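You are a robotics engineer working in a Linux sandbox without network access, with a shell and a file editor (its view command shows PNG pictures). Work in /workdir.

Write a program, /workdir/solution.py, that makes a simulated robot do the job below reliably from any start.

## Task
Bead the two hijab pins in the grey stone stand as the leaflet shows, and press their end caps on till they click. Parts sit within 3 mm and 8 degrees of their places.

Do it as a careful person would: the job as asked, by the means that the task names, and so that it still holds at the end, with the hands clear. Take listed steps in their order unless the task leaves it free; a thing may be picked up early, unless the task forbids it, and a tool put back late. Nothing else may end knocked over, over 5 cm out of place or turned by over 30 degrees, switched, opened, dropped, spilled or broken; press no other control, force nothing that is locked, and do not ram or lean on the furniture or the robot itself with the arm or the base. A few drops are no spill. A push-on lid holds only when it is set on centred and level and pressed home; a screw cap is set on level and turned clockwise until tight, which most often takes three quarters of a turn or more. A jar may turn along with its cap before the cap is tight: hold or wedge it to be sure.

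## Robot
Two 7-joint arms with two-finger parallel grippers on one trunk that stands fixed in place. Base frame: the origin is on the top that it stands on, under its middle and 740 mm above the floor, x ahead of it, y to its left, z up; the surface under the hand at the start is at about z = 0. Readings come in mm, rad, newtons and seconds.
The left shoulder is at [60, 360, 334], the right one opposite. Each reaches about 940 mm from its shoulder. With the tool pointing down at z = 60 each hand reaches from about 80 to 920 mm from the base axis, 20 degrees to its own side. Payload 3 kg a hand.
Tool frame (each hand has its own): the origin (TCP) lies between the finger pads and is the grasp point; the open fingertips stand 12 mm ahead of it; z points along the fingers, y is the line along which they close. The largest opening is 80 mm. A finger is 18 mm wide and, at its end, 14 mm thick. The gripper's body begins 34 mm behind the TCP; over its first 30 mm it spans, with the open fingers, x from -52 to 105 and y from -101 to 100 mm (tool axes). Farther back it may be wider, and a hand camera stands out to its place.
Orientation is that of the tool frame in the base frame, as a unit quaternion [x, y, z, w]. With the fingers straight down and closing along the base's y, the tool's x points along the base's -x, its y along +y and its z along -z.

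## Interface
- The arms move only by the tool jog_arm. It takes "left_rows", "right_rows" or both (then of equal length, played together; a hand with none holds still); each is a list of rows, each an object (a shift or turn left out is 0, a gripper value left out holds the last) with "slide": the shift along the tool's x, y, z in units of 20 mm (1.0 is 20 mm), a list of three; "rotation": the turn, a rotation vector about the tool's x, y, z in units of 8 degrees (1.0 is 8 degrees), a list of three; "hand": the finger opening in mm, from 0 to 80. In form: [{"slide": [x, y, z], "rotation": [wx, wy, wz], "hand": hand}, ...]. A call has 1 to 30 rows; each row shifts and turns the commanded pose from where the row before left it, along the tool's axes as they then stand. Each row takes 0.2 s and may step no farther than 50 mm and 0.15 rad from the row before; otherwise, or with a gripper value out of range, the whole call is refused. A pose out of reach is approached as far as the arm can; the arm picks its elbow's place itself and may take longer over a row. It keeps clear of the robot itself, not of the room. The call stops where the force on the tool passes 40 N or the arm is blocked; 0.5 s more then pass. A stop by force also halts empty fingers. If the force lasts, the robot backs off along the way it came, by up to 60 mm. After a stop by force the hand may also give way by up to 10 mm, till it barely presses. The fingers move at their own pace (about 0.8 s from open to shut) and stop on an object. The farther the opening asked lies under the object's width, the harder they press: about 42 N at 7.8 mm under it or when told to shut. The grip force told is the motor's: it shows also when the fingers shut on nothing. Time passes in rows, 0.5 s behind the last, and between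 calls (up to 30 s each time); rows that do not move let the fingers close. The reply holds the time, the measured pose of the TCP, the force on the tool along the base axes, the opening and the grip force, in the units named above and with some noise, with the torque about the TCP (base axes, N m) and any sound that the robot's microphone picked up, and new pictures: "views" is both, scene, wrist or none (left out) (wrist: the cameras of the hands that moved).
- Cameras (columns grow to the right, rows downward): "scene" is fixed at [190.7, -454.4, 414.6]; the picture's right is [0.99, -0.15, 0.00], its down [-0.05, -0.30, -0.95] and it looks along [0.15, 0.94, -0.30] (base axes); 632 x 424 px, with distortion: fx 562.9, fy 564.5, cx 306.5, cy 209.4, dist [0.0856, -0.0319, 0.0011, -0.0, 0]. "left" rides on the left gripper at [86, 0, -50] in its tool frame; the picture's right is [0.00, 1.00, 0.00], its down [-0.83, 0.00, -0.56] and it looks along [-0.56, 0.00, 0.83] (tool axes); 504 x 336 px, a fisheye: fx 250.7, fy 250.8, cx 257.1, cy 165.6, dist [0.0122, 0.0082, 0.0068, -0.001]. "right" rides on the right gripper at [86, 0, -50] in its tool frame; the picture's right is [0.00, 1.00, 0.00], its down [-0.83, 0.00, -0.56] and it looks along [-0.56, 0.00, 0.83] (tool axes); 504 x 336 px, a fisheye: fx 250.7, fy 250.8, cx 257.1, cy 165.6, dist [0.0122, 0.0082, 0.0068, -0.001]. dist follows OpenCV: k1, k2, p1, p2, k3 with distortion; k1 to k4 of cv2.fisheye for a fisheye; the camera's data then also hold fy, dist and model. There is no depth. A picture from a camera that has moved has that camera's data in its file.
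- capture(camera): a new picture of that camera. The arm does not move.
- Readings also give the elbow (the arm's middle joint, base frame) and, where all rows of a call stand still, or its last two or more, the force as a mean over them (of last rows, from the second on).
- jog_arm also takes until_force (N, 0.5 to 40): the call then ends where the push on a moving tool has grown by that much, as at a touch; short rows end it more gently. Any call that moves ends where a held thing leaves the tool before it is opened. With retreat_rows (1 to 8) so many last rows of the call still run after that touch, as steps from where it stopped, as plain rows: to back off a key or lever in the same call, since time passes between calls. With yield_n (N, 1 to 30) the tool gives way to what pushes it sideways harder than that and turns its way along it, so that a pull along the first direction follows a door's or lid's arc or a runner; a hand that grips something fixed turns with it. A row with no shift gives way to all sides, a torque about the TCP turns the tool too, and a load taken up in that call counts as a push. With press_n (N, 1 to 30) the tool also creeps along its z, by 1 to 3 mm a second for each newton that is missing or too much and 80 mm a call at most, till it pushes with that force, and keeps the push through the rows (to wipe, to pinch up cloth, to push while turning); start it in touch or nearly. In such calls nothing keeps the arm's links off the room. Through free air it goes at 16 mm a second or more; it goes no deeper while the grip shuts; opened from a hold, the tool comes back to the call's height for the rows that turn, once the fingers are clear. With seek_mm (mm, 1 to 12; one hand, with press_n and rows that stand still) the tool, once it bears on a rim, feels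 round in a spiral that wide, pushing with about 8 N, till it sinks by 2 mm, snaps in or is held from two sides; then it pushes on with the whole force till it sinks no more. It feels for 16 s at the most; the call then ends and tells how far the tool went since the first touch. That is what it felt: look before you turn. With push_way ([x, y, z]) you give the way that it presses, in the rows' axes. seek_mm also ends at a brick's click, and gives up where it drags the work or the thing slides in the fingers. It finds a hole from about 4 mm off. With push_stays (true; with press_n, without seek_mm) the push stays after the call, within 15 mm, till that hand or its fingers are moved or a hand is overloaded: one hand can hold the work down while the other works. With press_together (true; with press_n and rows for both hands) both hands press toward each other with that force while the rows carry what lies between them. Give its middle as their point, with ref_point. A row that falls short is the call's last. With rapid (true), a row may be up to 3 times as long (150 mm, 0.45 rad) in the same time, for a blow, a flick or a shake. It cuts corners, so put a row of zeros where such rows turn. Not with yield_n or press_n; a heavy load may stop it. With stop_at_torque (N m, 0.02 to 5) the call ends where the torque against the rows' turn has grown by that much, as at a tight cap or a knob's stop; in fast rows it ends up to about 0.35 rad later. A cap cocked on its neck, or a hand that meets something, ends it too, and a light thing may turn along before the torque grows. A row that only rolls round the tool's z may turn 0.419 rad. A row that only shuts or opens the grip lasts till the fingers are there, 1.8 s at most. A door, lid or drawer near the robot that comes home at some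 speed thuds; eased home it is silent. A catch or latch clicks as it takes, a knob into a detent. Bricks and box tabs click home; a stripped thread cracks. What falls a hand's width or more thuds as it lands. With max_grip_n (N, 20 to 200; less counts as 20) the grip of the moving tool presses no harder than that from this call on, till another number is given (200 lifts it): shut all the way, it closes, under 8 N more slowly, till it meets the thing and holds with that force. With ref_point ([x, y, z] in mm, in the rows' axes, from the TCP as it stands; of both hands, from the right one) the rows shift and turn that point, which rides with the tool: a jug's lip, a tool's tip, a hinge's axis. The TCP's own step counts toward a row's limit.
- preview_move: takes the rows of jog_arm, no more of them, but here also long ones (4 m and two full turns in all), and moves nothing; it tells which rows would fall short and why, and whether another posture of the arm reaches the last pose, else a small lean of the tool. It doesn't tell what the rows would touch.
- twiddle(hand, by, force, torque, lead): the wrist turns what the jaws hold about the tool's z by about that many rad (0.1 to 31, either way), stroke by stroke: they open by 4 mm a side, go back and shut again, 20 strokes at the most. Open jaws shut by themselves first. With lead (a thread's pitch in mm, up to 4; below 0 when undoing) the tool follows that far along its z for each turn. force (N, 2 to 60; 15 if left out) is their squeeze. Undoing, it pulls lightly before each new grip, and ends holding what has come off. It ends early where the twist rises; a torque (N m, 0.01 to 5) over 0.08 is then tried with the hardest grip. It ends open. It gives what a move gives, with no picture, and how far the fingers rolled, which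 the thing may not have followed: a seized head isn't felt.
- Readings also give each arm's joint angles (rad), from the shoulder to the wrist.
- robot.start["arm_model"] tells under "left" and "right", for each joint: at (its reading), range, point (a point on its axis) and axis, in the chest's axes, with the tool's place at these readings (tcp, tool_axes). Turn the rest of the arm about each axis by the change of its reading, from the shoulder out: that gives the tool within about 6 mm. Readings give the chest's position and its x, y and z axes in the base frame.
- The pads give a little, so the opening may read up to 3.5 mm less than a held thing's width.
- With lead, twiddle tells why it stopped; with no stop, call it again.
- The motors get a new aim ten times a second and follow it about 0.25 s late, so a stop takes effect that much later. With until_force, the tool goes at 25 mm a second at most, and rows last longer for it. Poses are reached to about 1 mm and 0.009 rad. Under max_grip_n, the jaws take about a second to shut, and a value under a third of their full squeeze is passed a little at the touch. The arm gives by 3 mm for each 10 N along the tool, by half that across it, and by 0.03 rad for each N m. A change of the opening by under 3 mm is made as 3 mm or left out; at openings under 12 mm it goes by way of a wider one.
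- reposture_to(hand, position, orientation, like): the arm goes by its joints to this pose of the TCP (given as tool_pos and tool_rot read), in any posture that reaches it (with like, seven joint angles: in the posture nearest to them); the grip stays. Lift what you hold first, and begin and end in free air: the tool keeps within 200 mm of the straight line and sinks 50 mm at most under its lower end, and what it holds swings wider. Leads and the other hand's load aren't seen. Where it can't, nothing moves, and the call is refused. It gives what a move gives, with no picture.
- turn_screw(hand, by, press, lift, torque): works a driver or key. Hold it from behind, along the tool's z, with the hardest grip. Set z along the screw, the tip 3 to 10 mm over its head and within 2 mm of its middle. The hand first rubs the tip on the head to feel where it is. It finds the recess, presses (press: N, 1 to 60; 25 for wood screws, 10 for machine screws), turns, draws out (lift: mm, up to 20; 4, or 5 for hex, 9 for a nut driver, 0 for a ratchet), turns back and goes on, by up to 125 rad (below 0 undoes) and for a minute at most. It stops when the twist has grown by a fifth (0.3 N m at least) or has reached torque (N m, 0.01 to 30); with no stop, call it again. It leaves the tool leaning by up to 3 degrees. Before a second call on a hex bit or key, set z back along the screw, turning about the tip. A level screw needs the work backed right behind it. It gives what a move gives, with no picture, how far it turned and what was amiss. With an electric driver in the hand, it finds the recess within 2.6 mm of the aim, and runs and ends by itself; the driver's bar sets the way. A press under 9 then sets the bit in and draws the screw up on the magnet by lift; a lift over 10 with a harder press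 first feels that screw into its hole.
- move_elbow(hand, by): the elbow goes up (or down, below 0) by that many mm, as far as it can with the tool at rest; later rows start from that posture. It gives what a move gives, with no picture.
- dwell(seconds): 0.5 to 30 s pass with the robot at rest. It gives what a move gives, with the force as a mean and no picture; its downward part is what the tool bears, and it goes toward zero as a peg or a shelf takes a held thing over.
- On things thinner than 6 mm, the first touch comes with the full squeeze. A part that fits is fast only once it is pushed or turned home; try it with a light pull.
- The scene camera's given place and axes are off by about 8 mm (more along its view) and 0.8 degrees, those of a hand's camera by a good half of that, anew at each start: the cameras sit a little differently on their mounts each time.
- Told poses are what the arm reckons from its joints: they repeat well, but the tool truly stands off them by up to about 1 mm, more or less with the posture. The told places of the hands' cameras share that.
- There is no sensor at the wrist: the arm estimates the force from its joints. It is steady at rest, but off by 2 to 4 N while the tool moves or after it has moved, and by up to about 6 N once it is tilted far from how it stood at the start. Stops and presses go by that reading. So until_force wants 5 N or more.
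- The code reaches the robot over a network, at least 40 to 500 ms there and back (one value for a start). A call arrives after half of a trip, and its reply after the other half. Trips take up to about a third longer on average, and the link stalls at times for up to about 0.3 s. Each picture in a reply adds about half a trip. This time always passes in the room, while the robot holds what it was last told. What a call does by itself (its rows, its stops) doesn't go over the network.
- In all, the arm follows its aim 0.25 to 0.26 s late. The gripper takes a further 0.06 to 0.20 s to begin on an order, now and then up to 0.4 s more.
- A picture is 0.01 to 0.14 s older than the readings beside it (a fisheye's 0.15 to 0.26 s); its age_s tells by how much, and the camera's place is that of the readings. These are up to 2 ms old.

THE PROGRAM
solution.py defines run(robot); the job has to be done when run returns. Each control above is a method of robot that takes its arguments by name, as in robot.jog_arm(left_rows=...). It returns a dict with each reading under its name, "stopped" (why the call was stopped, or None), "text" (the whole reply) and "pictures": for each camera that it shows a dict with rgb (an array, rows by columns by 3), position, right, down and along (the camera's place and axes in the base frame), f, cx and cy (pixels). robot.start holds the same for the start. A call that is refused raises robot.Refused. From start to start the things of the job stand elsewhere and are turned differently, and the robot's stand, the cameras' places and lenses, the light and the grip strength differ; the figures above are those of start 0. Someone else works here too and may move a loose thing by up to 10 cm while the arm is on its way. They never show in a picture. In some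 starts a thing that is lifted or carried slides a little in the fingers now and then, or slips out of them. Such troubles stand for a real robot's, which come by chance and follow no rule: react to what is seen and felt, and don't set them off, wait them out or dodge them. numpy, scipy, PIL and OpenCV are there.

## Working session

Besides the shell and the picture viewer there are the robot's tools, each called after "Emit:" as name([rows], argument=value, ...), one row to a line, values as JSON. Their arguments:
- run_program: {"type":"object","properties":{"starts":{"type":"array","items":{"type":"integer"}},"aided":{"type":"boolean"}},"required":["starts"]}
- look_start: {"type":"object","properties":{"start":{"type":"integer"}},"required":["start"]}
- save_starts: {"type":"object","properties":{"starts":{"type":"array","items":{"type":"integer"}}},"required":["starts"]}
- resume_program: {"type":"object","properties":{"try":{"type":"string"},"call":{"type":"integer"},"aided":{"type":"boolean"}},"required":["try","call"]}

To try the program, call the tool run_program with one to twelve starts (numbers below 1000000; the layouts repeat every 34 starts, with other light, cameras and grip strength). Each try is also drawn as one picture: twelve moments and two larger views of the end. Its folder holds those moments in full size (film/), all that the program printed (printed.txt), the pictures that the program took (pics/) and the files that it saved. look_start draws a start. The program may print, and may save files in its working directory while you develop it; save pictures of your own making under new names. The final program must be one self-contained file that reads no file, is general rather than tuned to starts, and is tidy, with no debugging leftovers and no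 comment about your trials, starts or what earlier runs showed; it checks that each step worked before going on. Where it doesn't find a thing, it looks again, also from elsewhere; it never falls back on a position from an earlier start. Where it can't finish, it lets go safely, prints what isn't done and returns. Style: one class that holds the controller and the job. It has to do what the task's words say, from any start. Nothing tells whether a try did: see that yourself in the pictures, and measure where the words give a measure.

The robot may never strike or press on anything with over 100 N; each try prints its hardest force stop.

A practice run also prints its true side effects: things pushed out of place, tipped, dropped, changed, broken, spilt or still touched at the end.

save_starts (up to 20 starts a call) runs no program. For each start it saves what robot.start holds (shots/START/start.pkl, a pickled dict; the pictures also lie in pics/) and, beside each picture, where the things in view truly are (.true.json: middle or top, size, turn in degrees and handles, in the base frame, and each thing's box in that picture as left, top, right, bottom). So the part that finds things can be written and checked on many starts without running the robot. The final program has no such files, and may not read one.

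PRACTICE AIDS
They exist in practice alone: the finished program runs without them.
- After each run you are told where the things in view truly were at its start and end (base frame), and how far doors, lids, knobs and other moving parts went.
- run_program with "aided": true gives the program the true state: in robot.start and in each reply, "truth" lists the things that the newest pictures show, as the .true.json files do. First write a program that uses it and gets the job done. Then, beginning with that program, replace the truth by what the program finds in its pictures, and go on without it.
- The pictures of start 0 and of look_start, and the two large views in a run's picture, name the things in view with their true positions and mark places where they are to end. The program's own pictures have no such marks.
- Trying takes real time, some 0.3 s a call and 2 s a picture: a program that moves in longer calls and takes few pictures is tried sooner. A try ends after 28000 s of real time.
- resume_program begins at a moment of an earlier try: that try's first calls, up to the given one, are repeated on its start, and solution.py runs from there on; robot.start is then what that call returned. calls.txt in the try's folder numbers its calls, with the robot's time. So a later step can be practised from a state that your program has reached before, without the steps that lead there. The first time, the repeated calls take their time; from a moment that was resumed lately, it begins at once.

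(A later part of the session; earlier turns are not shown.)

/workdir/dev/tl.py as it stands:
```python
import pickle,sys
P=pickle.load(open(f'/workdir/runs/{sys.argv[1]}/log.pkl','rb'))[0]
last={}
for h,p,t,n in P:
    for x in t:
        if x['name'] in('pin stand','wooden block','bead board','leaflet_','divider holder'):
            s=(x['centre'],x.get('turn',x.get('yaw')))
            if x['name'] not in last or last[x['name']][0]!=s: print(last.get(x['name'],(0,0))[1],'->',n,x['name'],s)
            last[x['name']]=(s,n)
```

```bash
cd /workdir; cat src/d_move.py; cat dev/hook.py; cat dev/lib.py
```

```text
    def load(self, hand):
        """Spheres of the hand as it is now, with what it carries; a pin may have slid down or swung round."""
        tool, held = self.gripper(self.gap(hand)), self.held
        if held is None or held.hand != hand:
            return tool
        points = held.pos[None]
        if held.part.kind == "pin":
            points = np.r_[held.pos + np.outer(np.linspace(PIN_POINT - PIN_SLIDE, 50, 11), held.axis),
                           np.outer(np.linspace(20, 80, 6), UP)]
        return np.r_[tool, np.c_[points, np.full(len(points), 8)]]

    def route(self, hand, goal):
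        """Postures that lead clear of everything to a goal, joined by straight lines in joint space."""
        tool, other = self.load(hand), self.joints(OTHER[hand])
        solids = self.obstacles([self.held.part] if self.held else [])
        solids[:, 16] = 1
        ends = np.array([self.joints(hand), goal])
        given = self.arm_clearance(hand, ends, tool, solids, other) - 1.5

        def advance(a, b):
            """How far the arm gets on the way from a to b; near the ends it needs no more room than it has there."""
            q = np.linspace(a, b, int(abs(b - a).max() / 0.025) + 2)
            needed = np.minimum(margin, (given + margin * cdist(q, ends)).min(1))
            clear = self.arm_clearance(hand, q, tool, solids, other) >= needed
            return b if clear.all() else q[max(clear.argmin() - 3, 0)]

        rng = np.random.default_rng(len(self.barred))
        escapes = np.array([self.follow(hand, q, shift)[k] for q in ends
                            for shift in (*ESCAPES, -150 * self.forward(hand, q)[1][:, 2]) for k in (4, -1)])
        anchors = np.r_[ends, [self.parked(hand)]]
        for margin, count in ((16, 60), (7, 400)):
            blends = rng.dirichlet((0.7, 0.7, 0.7), (count, 7))
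            scattered = (blends * anchors.T).sum(2) + rng.normal(0, 0.35, (count, 7))
            path = self.connect(ends, np.clip(np.r_[escapes, scattered], LOW + 0.05, HIGH - 0.05), advance)
            if path:
                return path
        raise Setback(f"no clear way for the {hand} arm")

    @staticmethod
    def connect(ends, targets, advance):
        """Grow branches from both ends toward targets until two meet; returns the chain without its detours."""
        trees = [[[end]] for end in ends]

        def grow(tree, target):
            branch = min(tree, key=lambda branch: np.linalg.norm(branch[-1] - target))
            reached = advance(branch[-1], target)
            if reached is target or abs(reached - branch[-1]).max() > 0.05:
                branch = branch + [reached]
                tree.append(branch)
            return branch

        for target, side in product([ends[0], *targets], (0, 1)):
            branch = grow(trees[side], target)
            meeting = grow(trees[1 - side], branch[-1])
            if meeting[-1] is branch[-1]:
                chain = (branch + meeting[-2::-1])[::-1 if side else 1]
                path = [chain.pop(0)]
                while chain:
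                    last = next((k for k in range(len(chain) - 1, 0, -1) if advance(path[-1], chain[k]) is chain[k]), 0)
                    path.append(chain[last])
                    del chain[:last + 1]
                return path
        return None

    # ------------------------------------------------------------------ moving

    def joints(self, hand):
        return np.array(self.state[f"{hand}_joint angles"])

    def pose(self, hand):
        return np.array(self.state[f"{hand}_tool_pos"]), Rotation.from_quat(self.state[f"{hand}_tool_rot"]).as_matrix()

    def gap(self, hand):
        return self.state[f"{hand}_finger_gap"]

    def command(self, control, **arguments):
        """Call one of the robot's moves; listen for a click, and notice a part that has left the fingers."""
        try:
            self.state = getattr(self.robot, control)(**arguments)
        except self.robot.Refused as refusal:
            raise Refusal(f"a move was refused: {refusal}")
        self.clicked |= "snap" in self.state["text"] or "click" in self.state["text"]
        held = self.held
        if held and (self.gap(held.hand) < held.gap / 2 or "left the tool" in (self.state["stopped"] or "")):
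            self.held = None
            self.lose(held.part, self.pose(held.hand)[0])
            raise Setback(f"the {held.part.name} slipped from the fingers")

    def travel(self, hand, goal):
        """Take an arm to a posture, with the other arm out of the way."""
        other = OTHER[hand]
        rest = self.parked(other)
        if np.linalg.norm(self.forward(other, rest)[0] - self.pose(other)[0]) > 30:
            self.swing(other, rest)
        self.swing(hand, goal)

    def swing(self, hand, goal):
        """Follow a route by the joints."""
        path = self.route(hand, goal)
        for start, end in zip(path, path[1:]):
            stops = np.linspace(start, end, int(abs(end - start).max() / 1.1) + 2)
            for a, b in zip(stops, stops[1:]):
                pos, rot, _ = self.forward(hand, b)
                try:
                    self.command("reposture_to", hand=hand, position=pos.tolist(), like=b.tolist(),
                                 orientation=Rotation.from_matrix(rot).as_quat().tolist())
                except Refusal:
                    self.feel_along(hand, a, b)
                meant, reached = (np.concatenate(self.body(hand, q, PALM)[2:]) for q in (b, self.joints(hand)))
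                if self.state["stopped"] or abs(reached - meant).max() > 35:
                    raise Setback(f"the {hand} arm did not get through")

    def feel_along(self, hand, start, end):
        """Jog along a stretch that the robot will not take by the joints, for as long as each step is clear."""
        for q in np.linspace(start, end, int(abs(end - start).max() / 0.15) + 2)[1:]:
            (here, now), (pos, rot, _) = self.pose(hand), self.forward(hand, q)
            clear = self.can_shift(hand, pos - here, Rotation.from_matrix(rot @ now.T).as_rotvec())
            if not clear or abs(self.joints(hand) - q).max() > 0.45 or self.jog(hand, pos, rot, touch=15, slack=12):
                return

    def jog(self, hand, pos, rot, step=30.0, touch=None, slack=5):
        """Move in a straight line. With touch (N) it may end early, and tells whether it did."""
        for _ in range(2):
            here, now = self.pose(hand)
            twist = Rotation.from_matrix(now.T @ rot).as_rotvec()
            count = int(min(max(np.linalg.norm(pos - here) / step, np.linalg.norm(twist) / 0.1), 29)) + 1
            turned = Rotation.from_rotvec(np.outer(np.arange(count) / count, twist)).as_matrix()
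            rows = [{"slide": ((pos - here) @ now @ part / count / 20).tolist(),
                     "rotation": (np.degrees(twist) / count / 8).tolist()} for part in turned]
            self.command("jog_arm", **{f"{hand}_rows": rows}, **({"until_force": touch} if touch else {}))
            if self.state["stopped"]:
                if touch:
                    return True
                break
            if np.linalg.norm(self.pose(hand)[0] - pos) <= slack:
                return False
        raise Setback(f"the {hand} hand fell short of its aim")

    def settle(self, hand, pos, rot, within):
        """Creep onto a pose until the joints' friction leaves no more than a given error."""
        for _ in range(6):
            if np.linalg.norm(self.pose(hand)[0] - pos) <= within:
                break
            self.jog(hand, pos, rot)

    def can_shift(self, hand, shift, twist=0 * UP):
        """Whether a jog from the present pose keeps clear of everything and within the joints' limits."""
        path = self.follow(hand, self.joints(hand), shift, twist)
        room = self.arm_clearance(hand, path, self.load(hand), self.obstacles([self.held.part] if self.held else []),
                                  self.joints(OTHER[hand]))
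        return self.within_limits(path[1:]) and room.min() > min(room[0] - 1, 3)

    def fingers(self, hand, gap):
        if gap == 0 or abs(self.gap(hand) - gap) > 2:
            self.command("jog_arm", **{f"{hand}_rows": [{"hand": float(gap)}]})

    def hover(self, plan):
        """Go to the top of a planned approach."""
        try:
            if self.held is None:
                self.fingers(plan.hand, OPEN)
            self.travel(plan.hand, plan.above)
        except Setback:
            self.barred.append(plan)
            raise

    def two_looks(self, plan):
        """Pictures from a little to either side, drawn back so that the fingers do not hide what is below."""
        hand = plan.hand
        pos, rot = self.pose(hand)
        back = -np.interp(plan.tilt, (-25, 45, 65), (0, 24, 62)) * plan.way[2] ** 4 * unit(flat(rot[:, 0]))
        views = []
        for side in (rot[:, 1], -rot[:, 1]):
            for shift in (back + 22 * side, back + 10 * side, back + 16 * side + 20 * UP, back, 10 * side, 0 * UP):
                if self.can_shift(hand, pos + shift - self.pose(hand)[0]):
                    self.jog(hand, pos + shift, rot, slack=50)
                    break
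            views.append(self.look(hand))
        return views

    def hands_by_nearness(self, point):
        return sorted(HANDS, key=lambda hand: np.linalg.norm(self.pose(hand)[0] - point))

    def look_at(self, point, distance, hands, count):
        """Pictures of a point from a few different sides."""
        hold = CAMERA_POS + distance * CAMERA_AXIS
        for hand in hands:
            views, headings = [], np.arange(0, 360, 15)
            for tilt in (30, 15, 40, 25, 5):
                plan = self.approach(hand, point, tilt, hold, 5, headings=headings)
                if plan and len(views) < count:
                    self.hover(plan)
                    views.append(self.look(hand))
                    headings = headings[abs((headings - plan.heading + 180) % 360 - 180) > 35]
            if views:
                return views
        return []



# ======== development only ========
import pickle as _pk, time as _tm, traceback as _tb
np.set_printoptions(precision=2, suppress=True, linewidth=220)
_LOG = open('log.txt', 'w'); _EV = []; _REP = []
def _f(a):
    if isinstance(a, SimpleNamespace):
        if hasattr(a, 'heading'): return f'<{a.hand[0]} t{a.tilt} h{a.heading:.0f} c{a.cost:.1f} p{a.point.round()} y{a.hold[1]:.0f}>'
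        if hasattr(a, 'kind'): return f'<{a.colour} {a.kind} {None if a.pos is None else a.pos.round(1)} {a.axis.round(2) if a.axis[2]<.999 else ""}>'
        if hasattr(a, 'yaw'): return f'<box {a.pos.round(1)} {np.degrees(a.yaw):.1f} s{a.score:.2f}>'
        return '<v>'
    if isinstance(a, (list, tuple)): return '(' + ' '.join(_f(x) for x in a[:4]) + ')'
    if isinstance(a, (float, np.floating)): return f'{a:.2f}'
    return str(a)
class _Robot:
    def __init__(s, r): s.r = r; s.start = s.last = r.start; s.Refused = r.Refused; s.n = 0; s.truth = r.start.get('truth'); s.t = 0
    def __getattr__(s, name):
        def call(**k):
            if name in ('reposture_to', 'jog_arm'): _REP.append([s.n, name, k, {h: s.last[h + '_joint angles'] for h in HANDS}, None, ''])
            try: rep = getattr(s.r, name)(**k)
            except s.Refused as e: print('   REFUSED', name, e, file=_LOG); raise
            if name in ('reposture_to', 'jog_arm'): _REP[-1][4:] = {h: rep[h + '_joint angles'] for h in HANDS}, rep['text'][-400:]
            if 'left_joint angles' in rep: s.last = rep
            s.n += 1; s.t = rep.get('time_s', s.t)
            if rep.get('truth') and name == 'capture': s.truth = rep['truth']
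            extra = [l[:110] for l in rep['text'].split('\n') if not l.startswith(('left_', 'right_', 'chest', 'time_s')) and 'allow a turn' not in l and 'so far' not in l and name != 'capture']
            h = k.get('hand') or ('left' if 'left_rows' in k else 'right')
            if name in ('jog_arm', 'reposture_to'): print(f'    .{s.n}', name[:3], h[0], np.array(rep[h + '_tool_pos']), 'F', rep[h + '_wrist_force'], 'g', rep[h + '_finger_gap'], k.get('until_force', ''), *extra, file=_LOG)
            elif extra: print(f'    .{s.n}', name, *extra, file=_LOG)
            if name == 'capture': s.pic = rep['pictures'][k['camera']]
            return rep
        return call
def _near(s, p, names):
    T = [t for t in s.robot.truth or [] if t['name'] in names]
    if not T or p is None: return ''
    t = min(T, key=lambda t: np.linalg.norm(np.array(t['centre'][:2]) - p[:2]) + .3 * abs(t['centre'][2] - p[2])); return f" TRUE {t['centre']} tilt {t['tilt']}"
def _wrap(name, before=False, keep=False):
    fn = getattr(PinBeader, name)
    def w(s, *a, **k):
        if before: print(f'[{s.robot.n} {s.robot.t:.0f}s] >', name, *map(_f, a), file=_LOG, flush=True)
        pre = _pk.dumps(([_light(x) for x in a], s.mount, s.gain, s.held and {**vars(s.held), 'part': _light(s.held.part)}, {q: v for q, v in s.state.items() if q not in ('pictures', 'text', 'truth')}, s.board)) if keep else None
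        r = fn(s, *a, **k); x = ''
        if name == 'inspect': x = _near(s, a[0].pos, ('bead', 'end cap'))
        if name == 'inspect_pin': x = f'guess {a[1].collar} {a[1].clarity:.2f}' + _near(s, a[1].collar, ('hijab pin',))
        if name == 'measure_seat': x = _near(s, r, ('hijab pin',))
        if name == 'in_hand':
            p, R = s.pose(s.held.hand); x = f' was {s.held.pos} {s.held.axis} world {p + R @ r}' + _near(s, p + R @ r, ('bead', 'end cap'))
        if name == 'calibrate': x = ' '.join(f'{m[:3]}{np.degrees(m[3:])}' for m in s.mount.values())
        if name in ('survey', 'identify'): x = ' '.join(_f(p) for p in s.parts) + _f([s.stand, s.block, s.board])
        if not before or x: print(f'[{s.robot.n}]  ', name, *[_f(q) for q in a[:1]], '->', _f(r), x, file=_LOG, flush=True)
        if keep: _EV.append((name, s.robot.n, pre, r, s.robot.truth))
        return r
    setattr(PinBeader, name, w)
def _light(x):
    if isinstance(x, list): return [_light(y) for y in x]
    if isinstance(x, SimpleNamespace) and hasattr(x, 'rgb'): return x.idx
    if isinstance(x, SimpleNamespace) and hasattr(x, 'views'): return SimpleNamespace(**{**vars(x), 'views': _light(x.views)})
    if isinstance(x, SimpleNamespace) and hasattr(x, 'heading'): return None
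    return x
_PICS = []; _look = PinBeader.look
def _lk(s, h):
    v = _look(s, h); v.idx = len(_PICS); _PICS.append((h, s.robot.pic, s.robot.truth, s.robot.n)); return v
PinBeader.look = _lk
for _n in ('survey', 'seat_pin', 'fit_part', 'relay', 'hunt', 'tune', 'pick', 'grasp', 'hover', 'set_down', 'lower_onto', 'put_aside', 'press_cap', 'slide', 'hunt_pin', 'lift_pin', 'lay_pin', 'plant_pin'): _wrap(_n, True)
for _n in ('inspect', 'in_hand', 'measure_seat', 'shows'): _wrap(_n, keep=True)
_wrap('calibrate'); _wrap('inspect_pin')
_print = print
def print(*a, **k):
    _print(*a, **k)
    if 'file' not in k: _print('!!', *a, file=_LOG, flush=True)
import io as _io, os as _os
_SNAP = {}
class _P(_pk.Pickler):
    def persistent_id(s, o): return o.idx if isinstance(o, SimpleNamespace) and hasattr(o, 'rgb') else None
_attempt = PinBeader.attempt
def _att(s, step, *a, **k):
    if _RESUME and (step.__name__ in ('survey', 'bring_out') or a and getattr(a[0], 'done', False)): return True
    def guarded(*a):
        try: step(*a)
        except Setback: raise
        except Exception: print('BUG', _tb.format_exc()[-600:]); raise
    f = _io.BytesIO(); _P(f).dump({k: v for k, v in vars(s).items() if k not in ('robot', 'state')}); _SNAP[s.robot.n] = f.getvalue()
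    return _attempt(s, guarded, *a, **k)
PinBeader.attempt = _att
def run(robot):
    t = _tm.process_time(); b = PinBeader(_Robot(robot))
    if _RESUME:
        pics, _, _, gain, snap = _pk.load(open(f'/workdir/runs/{_RESUME[0]}/log.pkl', 'rb')); b.gain = gain; cache = {}
        _PICS.extend(pics); b.robot.n = _RESUME[1]
        class U(_pk.Unpickler):
            def persistent_load(s, i):
                if i not in cache: cache[i] = b.view(*pics[i][:2]); cache[i].idx = i
                return cache[i]
        vars(b).update(U(_io.BytesIO(snap[_RESUME[1]])).load())
    try: b.run()
    except Exception: print(_tb.format_exc()[-400:])
    print('cpu %.0f' % (_tm.process_time() - t)); _LOG.flush()
    _pk.dump((_PICS, _EV, b.mount, b.gain, _SNAP, _REP), open('log.pkl', 'wb'))
_RESUME = _SKIP = None
import sys,pickle,glob,io; sys.path.insert(0,'/workdir/out')
import final; from final import *
np.set_printoptions(precision=2,suppress=True,linewidth=220)
class Run:
    def __init__(s,name):
        s.name=name; s.pics,s.ev,s.mount,s.gain,*r=pickle.load(open(f'/workdir/runs/{name}/log.pkl','rb')); s.snap=r[0] if r else {}; s.rep=r[1] if len(r)>1 else []
        s.b=PinBeader(SimpleNamespace(start={})); s.b.gain=s.gain; s.b.mount=s.mount
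    def view(s,i):
        v=s.b.view(*s.pics[i][:2]); v.idx=i; v.raw=s.pics[i][1]['rgb']; v.truth=s.pics[i][2]; return v
    def events(s,name):
        for n,call,pre,res,truth in s.ev:
            if n!=name: continue
            a,mount,gain,held,state,board=pickle.loads(pre); b=s.b; b.mount,b.gain,b.state,b.board=mount,gain,state,board
            b.held=held and SimpleNamespace(**held)
            a=[[s.view(i) for i in x] if isinstance(x,list) else x for x in a]
            for x in a:
                if hasattr(x,'views'): x.views=[s.view(i) for i in x.views]
            yield call,a,res,truth
def crop(b,v,p,half=32,zoom=4,marks=(),gamma=.6,text=''):
    c=b.project(v,np.array(p,float)); M=np.array([[zoom,0,zoom*(half-c[0])],[0,zoom,zoom*(half-c[1])]])
    im=cv2.warpAffine(v.raw[...,::-1].copy(),M,(2*half*zoom,)*2,flags=cv2.INTER_CUBIC); im=(255*(im/255.)**gamma).astype(np.uint8)
    for q,col in marks:
        for u in np.atleast_2d(b.project(v,np.array(q,float))): cv2.circle(im,tuple(np.round(M@np.r_[u,1]).astype(int).tolist()),1,col,-1)
    cv2.putText(im,text,(2,12),0,.4,(0,255,255)); return im
def sheet(ims,n,path='/workdir/out/v.png'):
    ims=list(ims); ims+=[0*ims[0]]*(-len(ims)%n); cv2.imwrite(path,np.vstack([np.hstack(ims[i:i+n]) for i in range(0,len(ims),n)]))
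def nearest(truth,p,names):
    return min((t for t in truth if t['name'] in names),key=lambda t:np.linalg.norm(np.array(t['centre'])-p))
def restore(r,call=None):
    call=max(k for k in r.snap if call is None or k<=call); cache={}
    class U(pickle.Unpickler):
        def persistent_load(s,i):
            if i not in cache: cache[i]=r.view(i)
            return cache[i]
    vars(r.b).update(U(io.BytesIO(r.snap[call])).load()); b=r.b
    b.state={}
    for h in HANDS: put(b,h,b.parked(h)); b.state[h+'_finger_gap']=24
    return b
def put(b,h,q):
    p,R,_=b.forward(h,q); b.state.update({h+'_joint angles':q,h+'_tool_pos':p,h+'_tool_rot':Rotation.from_matrix(R).as_quat()})
```

```bash
cd /workdir; awk '/^\[60 99s\] > plant_pin/,/^\[180 231s\] > lay_pin/' runs/036_start200/log.txt | cut -c1-170 | head -90; cd dev; OMP_NUM_THREADS=1 python tl.py 036_start200 | head -40
```

```text
[60 99s] > plant_pin <gold pin [259.  130.2  50. ] > stand
[60 99s] > hover <r t25 h190 c0.3 p[216. 251.  90.] y0>
    .61 rep r [259.1 129.8 226.3] F [-0.5, 0.8, -1.3] g 2.4 
    .62 rep r [239.7 182.2 199.1] F [-0.3, -0.4, -1.1] g 2.4 
    .63 rep r [215.7 249.6 181.6] F [1.2, -0.2, 0.4] g 2.4 
    .64 jog r [228.9 274.2 181.6] F [0.7, 0.1, -0.4] g 2.4 
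    .67 jog r [236.7 231.6 182.3] F [-0.3, 1.6, 0.3] g 2.4 
[69]   measure_seat stand -> [215.28 250.47  52.  ]  TRUE [236.0, 232.0, 148.0] tilt 0
[69 110s] > lower_onto <r t25 h190 c0.3 p[216. 251.  90.] y0> [-35.96  -0.03  78.01] [215.28 250.47  52.  ] 2.60 12
    .70 jog r [216.1 249.8 181.9] F [1.5, -1.3, 0.0] g 2.4 
    .71 jog r [215.8 250.7 141.2] F [0.5, -0.1, 2.0] g 2.4 7
    .72 jog r [216.1 251.  126.4] F [1.0, 1.0, 2.0] g 2.4 5
    .73 jog r [216.  251.   96.6] F [0.4, 1.1, 1.8] g 2.4 9
    .74 jog r [216.  251.   90.9] F [1.4, 1.6, 5.5] g 2.4 5
    .75 jog r [216.  251.   90.8] F [0.3, 1.1, 1.2] g 24.3 
    .76 jog r [215.2 250.2 180.3] F [0.0, 0.5, -0.4] g 24.3 
[78]   shows <gold pin [215.6 250.9  52. ] > -> True 
[78 124s] > seat_pin <silver pin [306.8 131.   50. ] >
[78 124s] > tune right
[78 124s] > hover <r t25 h230 c0.8 p[307. 131.  78.] y0>
    .79 rep r [306.5 130.  169. ] F [-0.4, 1.4, 0.2] g 24.3 
    .80 jog r [300.4 157.2 169.1] F [0.7, -0.6, -0.4] g 24.3 
    .83 jog r [334.8 129.4 169.1] F [-1.0, 0.7, -0.7] g 24.3 
[85]   measure_seat block -> [306.74 130.52  50.  ]  TRUE [307.0, 132.0, 50.0] tilt 0
[85 131s] > grasp <silver pin [306.7 130.5  50. ] > <r t25 h230 c0.8 p[307. 131.  78.] y0> [306.74 130.52  78.  ]
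    .86 jog r [306.6 130.2 168.9] F [1.7, 0.4, 1.1] g 24.3 
    .87 jog r [307.  130.6  92.1] F [0.3, 1.5, 0.0] g 24.3 
    .88 jog r [307.  130.5  78. ] F [0.4, 0.6, 1.3] g 24.3 7
    .89 jog r [307.  131.9  79.7] F [-1.6, 1.8, 10.0] g 2.6 
    .90 jog r [306.8 129.3 166.8] F [0.4, 0.6, -3.2] g 2.4 
[90 140s] > plant_pin <silver pin [306.7 130.5  50. ] > stand
[90 140s] > hover <r t25 h230 c0.3 p[266. 276.  80.] y-0>
    .91 rep r [306.6 128.9 213.8] F [1.0, -0.2, -3.4] g 2.4 
    .92 rep r [268.7 277.7 174.4] F [6.6, 3.3, 3.1] g 2.4 
    .93 jog r [259.7 303.1 172.2] F [1.1, 0.5, 0.3] g 2.4 
    .96 jog r [298.  276.6 174.6] F [0.8, 0.6, 1.1] g 2.4 
[98]   measure_seat stand -> [265.56 268.72  52.  ]  TRUE [213.0, 249.0, 57.0] tilt 0
[98 148s] > lower_onto <r t25 h230 c0.3 p[266. 276.  80.] y-0> [-31.05   0.28  70.15] [265.56 268.72  52.  ] 2.60 12
    .99 jog r [266.1 269.  177. ] F [1.1, -3.0, 6.7] g 2.4 
    .100 jog r [265.9 269.7 175.3] F [-0.3, 0.1, 0.3] g 2.4 7 stopped in row 3 (right hand): the force on the tool changed by as much as was asked; the commanded pose now
    .101 jog r [265.8 269.2 179.1] F [0.8, 0.4, 0.3] g 2.4 
    .102 jog r [265.3 268.8 179.6] F [-0.1, 0.3, -2.0] g 2.4 
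    .103 jog r [265.4 267.3 178.1] F [0.6, 1.1, 0.0] g 2.4 7
    .104 jog r [265.3 267.4 175.4] F [-0.4, 0.4, 2.3] g 2.4 5 stopped in row 3 (right hand): the force on the tool changed by as much as was asked; the commanded pose now
    .105 jog r [265.2 267.5 179.9] F [1.6, 0.6, 0.0] g 2.4 
    .106 jog r [268.4 270.9 179.4] F [0.0, -0.4, 0.4] g 2.4 
    .107 jog r [268.  272.3 178.3] F [0.3, 0.4, -0.1] g 2.4 7
    .108 jog r [269.  271.4 178.6] F [0.9, 0.9, 1.0] g 2.4 
    .109 jog r [267.2 271.7 178.3] F [1.3, 1.0, 0.7] g 2.4 
    .110 jog r [269.1 271.4 178.2] F [1.2, 0.4, -0.3] g 2.4 
    .111 jog r [267.9 270.8 178.4] F [0.6, 0.4, -0.4] g 2.4 
    .112 jog r [267.7 271.1 175.3] F [1.0, -0.2, 0.7] g 2.4 5 stopped in row 3 (right hand): the force on the tool changed by as much as was asked; the commanded pose now
    .113 jog r [267.8 271.4 179.3] F [0.7, 0.6, -1.3] g 2.4 
    .114 jog r [264.6 271.5 179.3] F [1.0, 0.0, -0.7] g 2.4 
    .115 jog r [265.  271.  178.1] F [-0.2, 0.1, -0.2] g 2.4 7
    .116 jog r [265.2 271.2 175.3] F [0.7, 0.6, 1.4] g 2.4 5 stopped in row 3 (right hand): the force on the tool changed by as much as was asked; the commanded pose now 
    .117 jog r [265.1 271.2 179.7] F [2.2, 0.1, -0.9] g 2.4 
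    .118 jog r [268.4 267.9 178.9] F [0.3, 0.7, -1.3] g 2.4 
    .119 jog r [269.2 268.9 179.3] F [-0.1, 1.3, -0.1] g 2.4 7
    .120 jog r [268.5 267.8 179. ] F [0.9, 0.6, -0.4] g 2.4 
    .121 jog r [268.6 268.2 175.6] F [0.4, 0.1, 1.0] g 2.4 5 stopped in row 3 (right hand): the force on the tool changed by as much as was asked; the commanded pose now 
    .122 jog r [268.3 267.7 178.8] F [1.2, 0.4, -0.6] g 2.4 
    .123 jog r [264.2 269.8 179.7] F [1.4, 0.5, -1.0] g 2.4 
    .124 jog r [263.4 268.8 178.2] F [0.9, 0.7, 0.7] g 2.4 7
    .125 jog r [263.5 268.9 178.3] F [0.8, 0.7, 0.6] g 2.4 
    .126 jog r [263.5 270.3 175.6] F [1.3, 1.0, 1.0] g 2.4 5 stopped in row 3 (right hand): the force on the tool changed by as much as was asked; the commanded pose now 
    .127 jog r [263.2 269.7 179.3] F [1.2, -0.1, -0.1] g 2.4 
    .128 jog r [270.5 269.6 179. ] F [-0.3, 0.2, -0.4] g 2.4 
    .129 jog r [269.5 270.4 179.4] F [0.6, 0.0, -0.5] g 2.4 7
    .130 jog r [269.7 270.3 175.5] F [-0.3, -0.2, 1.1] g 2.4 5 stopped in row 3 (right hand): the force on the tool changed by as much as was asked; the commanded pose no
    .131 jog r [269.6 270.3 179.9] F [0.4, -0.1, -1.1] g 2.4 
    .132 jog r [267.  266.1 179.3] F [-0.7, 0.0, -0.1] g 2.4 
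    .133 jog r [267.7 266.8 179.2] F [-0.5, 0.6, -0.6] g 2.4 7
    .134 jog r [267.8 266.7 175.5] F [0.0, 0.4, 1.1] g 2.4 5 stopped in row 4 (right hand): the force on the tool changed by as much as was asked; the commanded pose now 
    .135 jog r [267.9 266.7 179.5] F [0.1, 0.8, -1.3] g 2.4 
    .136 jog r [265.5 273.7 179.9] F [0.5, 0.1, 1.1] g 2.4 
    .137 jog r [266.6 272.7 177.9] F [0.2, -0.4, 1.3] g 2.4 7
    .138 jog r [266.6 272.7 175.4] F [0.3, -0.9, 1.5] g 2.4 5 stopped in row 4 (right hand): the force on the tool changed by as much as was asked; the commanded pose now
    .139 jog r [266.4 272.5 179.8] F [1.3, 0.6, -0.2] g 2.4 
    .140 jog r [263.4 265.7 179.9] F [1.1, 0.6, 0.3] g 2.4 
    .141 jog r [263.5 265.5 178.3] F [0.8, 0.7, 1.0] g 2.4 7
    .142 jog r [263.4 265.7 175.4] F [1.2, 0.2, 1.5] g 2.4 5 stopped in row 4 (right hand): the force on the tool changed by as much as was asked; the commanded pose now 
    .143 jog r [263.3 265.3 179.7] F [0.7, -0.2, -0.1] g 2.4 
    .144 jog r [270.2 274.3 179.4] F [-0.1, 0.6, -1.4] g 2.4 
    .145 jog r [270.2 273.2 178.3] F [0.8, 0.9, 0.3] g 2.4 7
    .146 jog r [270.3 273.2 178.4] F [0.8, 0.9, 0.3] g 2.4 
    .147 jog r [269.5 274.  178.1] F [0.9, 0.2, 0.5] g 2.4 
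    .148 jog r [269.5 274.3 175.4] F [1.4, 0.4, 1.7] g 2.4 5 stopped in row 3 (right hand): the force on the tool changed by as much as was asked; the commanded pose now 
    .149 jog r [269.5 274.1 179.6] F [0.0, 0.8, 0.1] g 2.4 
    .150 jog r [267.1 270.3 179.5] F [0.6, 1.0, -0.9] g 2.4 
0 -> 5 pin stand ([241.0, 264.0, 26.0], 26.0)
0 -> 5 bead board ([408.0, 340.0, 3.0], -92.0)
0 -> 17 wooden block ([283.0, 131.0, 25.0], 2.0)
85 -> 95 pin stand ([240.0, 260.0, 26.0], 22.0)
85 -> 95 wooden block ([253.0, 293.0, 77.0], 44.0)
95 -> 98 wooden block ([295.0, 306.0, 73.0], -23.0)
98 -> 193 wooden block ([281.0, 301.0, 77.0], -16.0)
248 -> 267 pin stand ([239.0, 260.0, 26.0], 22.0)
248 -> 267 wooden block ([266.0, 292.0, 77.0], -27.0)
270 -> 281 wooden block ([266.0, 291.0, 77.0], -27.0)
333 -> 354 pin stand ([240.0, 258.0, 26.0], 24.0)
333 -> 354 wooden block ([265.0, 291.0, 77.0], -26.0)
```

```bash
cd /workdir; cat src/b_see.py
```

```text
    # ------------------------------------------------------------------ pictures

    def look(self, hand):
        """A picture from a hand at rest."""
        self.command("dwell", seconds=0.5)
        return self.view(hand, self.robot.capture(camera=hand)["pictures"][hand])

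    def view(self, hand, picture):
        view = SimpleNamespace(
            hand=hand, pos=np.array(picture["position"], float),
            axes=np.array([picture["right"], picture["down"], picture["along"]], float),
            centre=np.array([picture["cx"], picture["cy"]]), focal=np.array([picture["f"], picture["fy"]]),
            lens=np.r_[picture["dist"][::-1], 1], rgb=cv2.GaussianBlur(picture["rgb"].astype(np.float32), (0, 0), 0.6))
        self.develop(view)
        return view

    def develop(self, view):
        view.img = (view.rgb * self.gain[view.hand] @ OPPONENT.T).astype(np.float32)

    def balance(self, views):
        """Take out each camera's brightness and colour cast, going by the table top."""
        points = self.grid(0, 8)[22:64, 30:80]
        for hand in HANDS:
            table = [self.sample(v.rgb, self.project(v, points))[self.sees(v, points)] for v in views if v.hand == hand]
            self.gain[hand] = TABLE_RGB / np.median(np.concatenate(table), 0)
        for view in views:
            self.develop(view)

    def camera(self, view):
        """The camera's place and axes, corrected for how it sits on its mount."""
        mount = self.mount[view.hand]
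        return view.pos + mount[:3] @ view.axes, cv2.Rodrigues(mount[3:])[0] @ view.axes

    def project(self, view, points):
        pos, axes = self.camera(view)
        local = (points - pos) @ axes.T
        r = np.hypot(local[..., 0], local[..., 1]) + 1e-9
        angle = np.arctan2(r, local[..., 2])
        return view.centre + view.focal * local[..., :2] * (angle * np.polyval(view.lens, angle ** 2) / r)[..., None]

    def sees(self, view, points, far=480):
        """Whether points are in the picture, near enough and not behind the fingers."""
        pixels = self.project(view, points)
        u, v = pixels[..., 0], pixels[..., 1]
        return ((u > 5) & (u < 498) & (v > 5) & (v < 232) & (np.linalg.norm(pixels - view.centre, axis=-1) < 262)
                & (np.linalg.norm(points - view.pos, axis=-1) < far))

    @staticmethod
    def sample(image, pixels):
        grid = pixels.astype(np.float32).reshape(-1, pixels.shape[-2], 2)
        values = cv2.remap(image, grid, None, cv2.INTER_LINEAR, borderMode=cv2.BORDER_REPLICATE)
        return values.reshape(pixels.shape[:-1] + image.shape[2:])

    @staticmethod
    def contrast(a, b):
        return np.linalg.norm(a - b, axis=-1) / (a[..., 0] + b[..., 0] + 0.3)

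    @staticmethod
    def hue(colour):
        return colour[..., 1:] / (colour[..., :1] + 0.02)

    @staticmethod
    def grid(z, step):
        x, y = np.meshgrid(np.arange(-20, 700, step), np.arange(-130, 740, step), indexing="ij")
        return np.dstack([x, y, np.full(x.shape, float(z))])

    def top_view(self, views, z):
        """A map of the level z: what stands at that height is sharp in it."""
        points = self.grid(z, 2)
        seen = np.array([self.sees(v, points, 560) for v in views])[..., None]
        layers = np.sort(np.where(seen, [self.sample(v.img, self.project(v, points)) for v in views], np.inf), 0)
        count = seen.sum(0, keepdims=True)
        middle = sum(np.take_along_axis(layers, np.maximum(count - k, 0) // 2, 0)[0] for k in (0, 1)) / 2
        return points, np.where(count[0] > 0, middle, OPPONENT @ TABLE_RGB).astype(np.float32)

    # ------------------------------------------------------------------ calibration

    def sighting(self, view, point):
        """The ray on which a view shows a point, in the camera's own axes."""
        pos, axes = self.camera(view)
        return view, unit(axes @ (point - pos))

    def on_level(self, sighting, z):
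        view, ray = sighting
        pos, axes = self.camera(view)
        ray = ray @ axes
        return pos + ray * (z - pos[2]) / ray[2]

    def calibrate(self):
        """Fit the cameras' mounts, and the marks' places, to all sightings of the marks."""
        seen = [(k, view, ray, mark.blur) for k, mark in enumerate(self.marks) for view, ray in mark.sightings]
        if not seen:
            return
        which, rays, blur = (np.array([s[i] for s in seen]) for i in (0, 2, 3))
        arm = np.array([HANDS.index(s[1].hand) for s in seen])
        pos, axes = np.array([s[1].pos for s in seen]), np.array([s[1].axes for s in seen])
        height, doubt = np.array([(mark.height, mark.doubt) for mark in self.marks]).T
        spread = np.array([4, 4, 8, 0.008, 0.008, 0.008])

        def misfit(x):
            mounts, points = x[:12].reshape(2, 6) * spread, x[12:].reshape(-1, 3)
            local = np.einsum("nij,nj->ni", axes, points[which] - pos) - mounts[arm, :3]
            local = Rotation.from_rotvec(mounts[arm, 3:]).apply(local)
            reach = np.linalg.norm(local, axis=1, keepdims=True)
            off = (local - rays * reach) / np.hypot(0.25, blur[:, None] * reach / 250)
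            return np.r_[x[:12], (points[:, 2] - height) / doubt, off.ravel()]

        start = np.concatenate([self.mount[hand] / spread for hand in HANDS] + [mark.pos for mark in self.marks])
        x = least_squares(misfit, start, loss="soft_l1", max_nfev=25).x
        self.mount = dict(zip(HANDS, x[:12].reshape(2, 6) * spread))
        for mark, point in zip(self.marks, x[12:].reshape(-1, 3)):
            mark.pos = point

    # ------------------------------------------------------------------ fitting outlines

    @staticmethod
    def search(score, start, span, rounds=8, count=240):
        """Maximise a score of many guesses at once by sampling ever closer round the best."""
        rng = np.random.default_rng(0)
        guesses = start + np.array(span) * rng.uniform(-1, 1, (4 * count, len(span)))
        guesses[0] = start
        for _ in range(rounds):
            scores = score(guesses)
            elite = guesses[np.argsort(-scores)[:count // 12]]
            parents = elite[(rng.random(count) ** 2 * len(elite)).astype(int)]
            guesses = np.r_[elite, parents + 0.6 * elite.std(0) * rng.normal(size=parents.shape)]
        return elite[0], float(scores.max())

    @staticmethod
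    def fan(axis, count):
        """Evenly spread directions square to an axis."""
        a = unit(np.cross(axis, (0.31, 0.57, 0.76)))
        ring = circle(count)
        return a[..., None, :] * ring[:, :1] + np.cross(axis, a)[..., None, :] * ring[:, 1:]

    def edges(self, view, points, normals, strict=False):
        """How clearly the picture changes across each point of an outline; strict discounts glints that cross it."""
        pixels = self.project(view, points)
        step = unit(self.project(view, points + 0.3 * normals) - pixels)
        across = self.contrast(self.sample(view.img, pixels + step), self.sample(view.img, pixels - step))
        if not strict:
            return np.sqrt(across)
        step = step[..., ::-1] * (1, -1)
        along = self.contrast(self.sample(view.img, pixels + step), self.sample(view.img, pixels - step))
        return across ** 0.25 * np.maximum(across ** 2 - 3 * along ** 2, 0) / (across ** 2 + along ** 2 + 2e-4)

    def rim(self, view, centres, radius, axes=UP, strict=False):
        normals = self.fan(axes, 24)
        return self.edges(view, centres[:, None] + radius * normals, normals, strict).mean(1)

    def part_score(self, view, kind, centres, axes, between=None, strict=False):
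        """How well a bead or cap shows at each pose; between is the line of fingers that hide its sides."""
        sight = unit(centres - self.camera(view)[0])
        normals = self.fan(sight, 32)
        along = np.einsum("hnk,hk->hn", normals, axes)[..., None]
        outward = normals - along * axes[:, None]
        width = np.linalg.norm(outward, axis=-1, keepdims=True)
        widest = PROFILE[kind][np.argmax(width * PROFILE[kind][:, 0] + along * PROFILE[kind][:, 1], -1)]
        outline = centres[:, None] + widest[..., 1:] * axes[:, None] + widest[..., :1] * unit(outward)
        weight = np.ones(outline.shape[:2]) if between is None else np.clip(4.5 - 5 * abs(normals @ between), 0, 1)
        score = (self.edges(view, outline, normals, strict) * weight).sum(1) / weight.sum(1)
        if kind == "bead":
            facing = -(sight * axes).sum(1)
            mouth = centres + np.sign(facing)[:, None] * axes * HEIGHT[kind] / 2
            score += 0.5 * np.minimum(abs(facing) / 0.4, 1) * (self.rim(view, mouth, BORE_RADIUS, axes, strict) - 0.25)
        return score

    def ridges(self, view, pin, feet, axes, heights):
        """How far a thin rod of a pin's metal stands out at heights along each pose; NaN if out of sight."""
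        side = unit(np.cross(feet - self.camera(view)[0], axes))[:, None]
        points = feet[:, None] + heights[:, None] * axes[:, None]
        pixels = self.project(view, points)
        step = self.project(view, points + PIN_RADIUS * side) - pixels
        flanks = [self.sample(view.img, pixels + k * (step + 1.3 * unit(step))) for k in (-1, 1)]
        core = np.mean([self.sample(view.img, pixels + k * step) for k in (-0.6, 0, 0.6)], 0)
        rise = np.minimum(*((core - flank) @ SHEEN[pin.colour] for flank in flanks)) / (core[..., 0] + 0.3)
        return np.where(self.sees(view, points), np.maximum(rise, 0), np.nan)

    def pin_score(self, view, pin, feet, axes):
        """How well a free pin shows at each pose; the taper of its point tells which way round it is."""
        tip = PIN_TIP[pin.colour]
        heights = np.r_[np.linspace(PIN_POINT + 8, -3, 10), np.linspace(12, tip - 3, 10)]
        shaft = np.nan_to_num(self.ridges(view, pin, feet, axes, heights), nan=0.04)
        heights = np.r_[PIN_POINT + np.arange(-3, 8, 1.5), tip + np.array([-7, -5, -3.5, -2.5, -1.5, 1, 2.5, 4])]
        width = np.clip((heights - PIN_POINT) / 7, 0, 1) * (heights < tip)
        ends = self.ridges(view, pin, feet, axes, heights) / np.maximum(0.8 * shaft.mean(1, keepdims=True), 0.04)
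        misfit = np.nan_to_num(abs(np.clip(ends, 0, 1) - width), nan=0.2).mean(1)
        collar = self.part_score(view, "collar", feet + COLLAR_HEIGHT / 2 * axes, axes, strict=True)
        return collar + 0.5 * (np.tanh(shaft / 0.1).mean(1) - misfit)

    def box_score(self, view, box, poses):
        """How well a box's top edge, and its two rings if it has any, show at each (x, y, yaw)."""
        half, steps = np.array(box.size) / 2, np.linspace(-0.9, 0.9, 12)
        normals = np.repeat([(1, 0, 0), (-1, 0, 0), (0, 1, 0), (0, -1, 0)], len(steps), 0)
        outline = (normals + np.cross(UP, normals) * np.tile(steps, 4)[:, None]) * half
        rot = np.swapaxes(turn("z", poses[:, 2]), 1, 2)
        top = np.c_[poses[:, :2], np.full(len(poses), box.size[2])]
        points = top[:, None] + outline @ rot
        seen = self.sees(view, points, 560)
        score = (self.edges(view, points, normals @ rot) * seen).sum(1) / np.maximum(seen.sum(1), 12)
        for side in (-1, 1) if box.ring else ():
            centres = top + side * box.pitch / 2 * rot[:, 0]
            score += 0.5 * self.rim(view, centres, box.ring) * self.sees(view, centres, 560)
        return score

    def colour(self, views, point, radius):
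        """Brightness against the surroundings, hue and unevenness of a round patch."""
        found = []
        for view in views:
            ring = self.fan(unit(point - view.pos), 16)
            inner = self.sample(view.img, self.project(view, point + ring * np.array([0.8, 1])[:, None, None] * radius))
            inner = inner.reshape(-1, 3)
            outer = self.sample(view.img, self.project(view, point + ring * 13))
            middle = np.median(inner, 0)
            found.append([np.log((middle[0] + 0.02) / (np.median(outer[:, 0]) + 0.02)), *self.hue(middle),
                          inner[:, 0].std() / (middle[0] + 0.1)])
        return np.median(found, 0)

    # ------------------------------------------------------------------ finding things

    def discs(self, view, z, radius, step, on_table):
        """Round patches of a given size at the level z in one view, as (score, sighting)."""
        points = self.grid(z, step)
        top = self.sample(view.img, self.project(view, points))
        soft = cv2.GaussianBlur(top, (0, 0), 1.0)
        plain = np.clip(2 - np.linalg.norm(self.hue(soft) - TABLE_HUE, axis=-1) / 0.09, 0, 1).astype(np.float32)

        def shifted(image, by):
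            return cv2.warpAffine(image, np.array([[1, 0, -by[1] / step], [0, 1, -by[0] / step]]),
                                  image.shape[1::-1], borderMode=cv2.BORDER_REPLICATE)

        change, around = [], []
        for way in circle(12):
            outside = shifted(soft, way * (radius + 4))
            change.append(np.maximum(self.contrast(shifted(top, way * (radius - 2.5)), outside),
                                     0.7 * self.contrast(shifted(top, way * (radius - 5)), outside)))
            around.append(shifted(plain, way * (radius + 7)))
        score = np.sqrt(np.sort(change, 0)[1:6]).mean(0) * (np.sort(around, 0)[4:8].mean(0) if on_table else 1)
        score = cv2.GaussianBlur(score, (0, 0), 1.0)
        peaks = (score == maximum_filter(score, int(2 * radius / step) | 1)) & (score > 0.2) & self.sees(view, points)
        return [(s, self.sighting(view, point)) for s, point in zip(score[peaks], points[peaks])]

    def gather(self, hits, views, z, reach):
        """Marks where most of the views that cover a spot agree on a patch."""
        hits = sorted(hits, key=lambda hit: -hit[0])
        points = np.array([self.on_level(hit[1], z) for hit in hits]).reshape(-1, 3)
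        left, marks = np.ones(len(hits), bool), []
        for k, point in enumerate(points):
            if not left[k]:
                continue
            for _ in range(2):
                near = left & (np.linalg.norm(points - point, axis=1) <= reach)
                point = points[near].mean(0)
            left &= ~near
            sightings = list({id(hits[j][1][0]): hits[j][1] for j in np.nonzero(near)[0][::-1]}.values())
            if len(sightings) >= max(2, 0.45 * sum(self.sees(view, point) for view in views)):
                marks.append(SimpleNamespace(pos=point, height=z, doubt=2.5, blur=0.8, sightings=sightings))
        return marks

    @staticmethod
    def rectangles(points, feature, limit, size, allowed):
        """The places and yaws at which a feature rises most all round a rectangle; no edge counts over limit."""
        slope = np.array(np.gradient(cv2.GaussianBlur(feature.astype(np.float32), (0, 0), 1.0)))
        slope *= limit / np.maximum(np.hypot(*slope), limit)
        source = -(np.gradient(slope[0], axis=0) + np.gradient(slope[1], axis=1)).astype(np.float32)
        offsets = 2.0 * np.moveaxis(np.mgrid[-64:65, -64:65], 0, -1)
        best, yaws = np.zeros((2, *source.shape))
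        for yaw in np.radians(np.arange(0, 180, 2)):
            inside = (np.array(size[:2]) / 2 - abs(offsets @ turn("z", yaw)[:2, :2])).min(-1)
            fit = cv2.filter2D(source, -1, np.clip(inside / 2 + 0.5, 0, 1).astype(np.float32)) * allowed
            yaws[fit > best] = yaw
            best = np.maximum(best, fit)
        peaks = (best == maximum_filter(best, 9)) & (best > 0)
        return [(flat(points[peaks][k]), yaws[peaks][k]) for k in np.argsort(-best[peaks])]

    def fit_box(self, box, views, span):
        pose, score = self.search(lambda p: sum(self.box_score(v, box, p) for v in views) / len(views),
                                  np.r_[box.pos[:2], box.yaw], (span, span, span / 70))
        return np.r_[pose[:2], 0], pose[2], score

    def find_box(self, shape, views):
        """The stand, the block or the board; a ringed box's yaw points from its gold to its silver end."""
        points, top = self.top_view(views, shape["size"][2])
        if shape["ring"]:
            feature, limit, count, least = np.exp(-((self.hue(top) - shape["hue"]) ** 2).sum(-1) / 0.03), 0.12, 12, 0.58
        else:
            feature, limit, count, least = np.log(top[..., 0] + 0.05), 0.015, 1, 0.15
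        allowed = self.clearance(np.dstack([points, 0 * points[..., 0]])[:, :, None], self.room[1:]) > 10
        best = None
        for pos, yaw in self.rectangles(points, feature, limit, shape["size"], allowed)[:count]:
            box = SimpleNamespace(**shape, pos=pos, yaw=yaw, marks={}, aside=0 * UP)
            if near := [v for v in views if self.sees(v, pos + box.size[2] * UP, 560)]:
                box.pos, box.yaw, box.score = self.fit_box(box, near, 6)
                if box.score > (best.score + 0.03 if best else least):
                    best, witnesses = box, near
        if best and best.ring:
            lift, radius = (0, 8.5) if shape is STAND else (6, 3.5)
            gold, silver = (self.yellowness(witnesses, self.seat(best, metal) + lift * UP, radius) for metal in PIN_TIP)
            best.yaw += np.pi * (gold < silver)
        return best

    @staticmethod
    def seat(box, metal):
        """The middle of a box's ring for the gold or the silver pin."""
        return box.pos + turn("z", box.yaw) @ (box.pitch / (-2 if metal == "gold" else 2), 0, box.size[2])

    def yellowness(self, views, point, radius):
        ring = point + radius * self.fan(UP, 16)
        return np.mean([np.median(self.hue(self.sample(v.img, self.project(v, ring)))[:, 1]) for v in views])

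    def find_room(self, views):
        """The table, the wall on the left, the leaflets ahead and the other job's things on the right."""
        points, top = self.top_view(views, 0)
        x, y, light = points[:, 0, 0], points[0, :, 1], np.log(top[..., 0] + 0.05)
        drop = gaussian_filter1d(np.median(np.gradient(light[(x > 130) & (x < 480)], axis=1), 0), 1.5)
        edge = y[np.argmin(np.where((y > 450) & (y < 725), drop, 0))]

        rise = np.clip(np.gradient(light, axis=0), 0, 0.15).astype(np.float32)
        ahead = x[(x > 440) & (x < 670)]
        best = (-1,)
        for slant in np.arange(-0.16, 0.16, 0.01):
            lines = np.dstack(np.broadcast_arrays(np.arange(len(y)), (ahead[:, None] - slant * (y - 300) - x[0]) / 2))
            fit = cv2.blur(self.sample(rise, lines), (int(LEAFLET_WIDTH / 2), 1), borderType=cv2.BORDER_CONSTANT)
            fit *= (y > edge - 400) & (y < edge - LEAFLET_WIDTH / 2 + 20)
            i, j = np.unravel_index(fit.argmax(), fit.shape)
            best = max(best, (fit.max(), ahead[i] - slant * (y[j] - 300), y[j], slant))
        foot = np.array([best[1], best[2], 0])
        face = turn("z", best[3]) @ turn("y", np.radians(90 - LEAFLET_SLOPE))
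        self.room = [TABLE, solid((400, edge + WALL_GAP + 500, 0), (2000, 500, 2000)),
                     solid(foot + face @ (96, 0, 130), (100, LEAFLET_WIDTH / 2 + 8, 180), face),
                     solid((foot[0] + LEAFLET_DEPTH + 500, 0, 0), (500, 2000, 2000))]

        hits = [hit for view in views for hit in self.discs(view, ROLL_HEIGHT, ROLL_RADIUS, 3.0, False)]
        rolls = []
        for mark in self.gather(hits, views, ROLL_HEIGHT, 8):
            near = [v for v in views if self.sees(v, mark.pos)] or views
            pos, score = self.search(lambda p: sum(self.rim(v, p, ROLL_RADIUS) for v in near) / len(near),
                                     mark.pos, (5, 5, 0), 5, 120)
            if pos[0] < foot[0] - 40 and pos[1] < edge - 400:
                rolls.append((pos[0], pos[1], score if len(near) > 2 else 0.8 * score))
        plain = [roll for roll in rolls if roll[2] > 0.31]
        if not plain:
            raise Setback("the rolled hijabs are not in sight")
        far, row, _ = np.max(plain, 0)
        near = min(roll[0] for roll in rolls if roll[2] > 0.31 or (roll[2] > 0.17 and abs(roll[1] - row) < 8))
        radius, height = ROLL_RADIUS + 3, ROLL_HEIGHT + 3
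        self.room += [solid((at, row - 500, 0), (0, 500, height), radius=radius)
                      for at in np.linspace(near, far, round((far - near) / ROLL_PITCH) + 1)]
        self.room += [solid((far + 300, row - 510, 0), (300, 500, 70)),
                      solid((foot[0] + 190, row - 510, 0), (200, 500, 270))]
```

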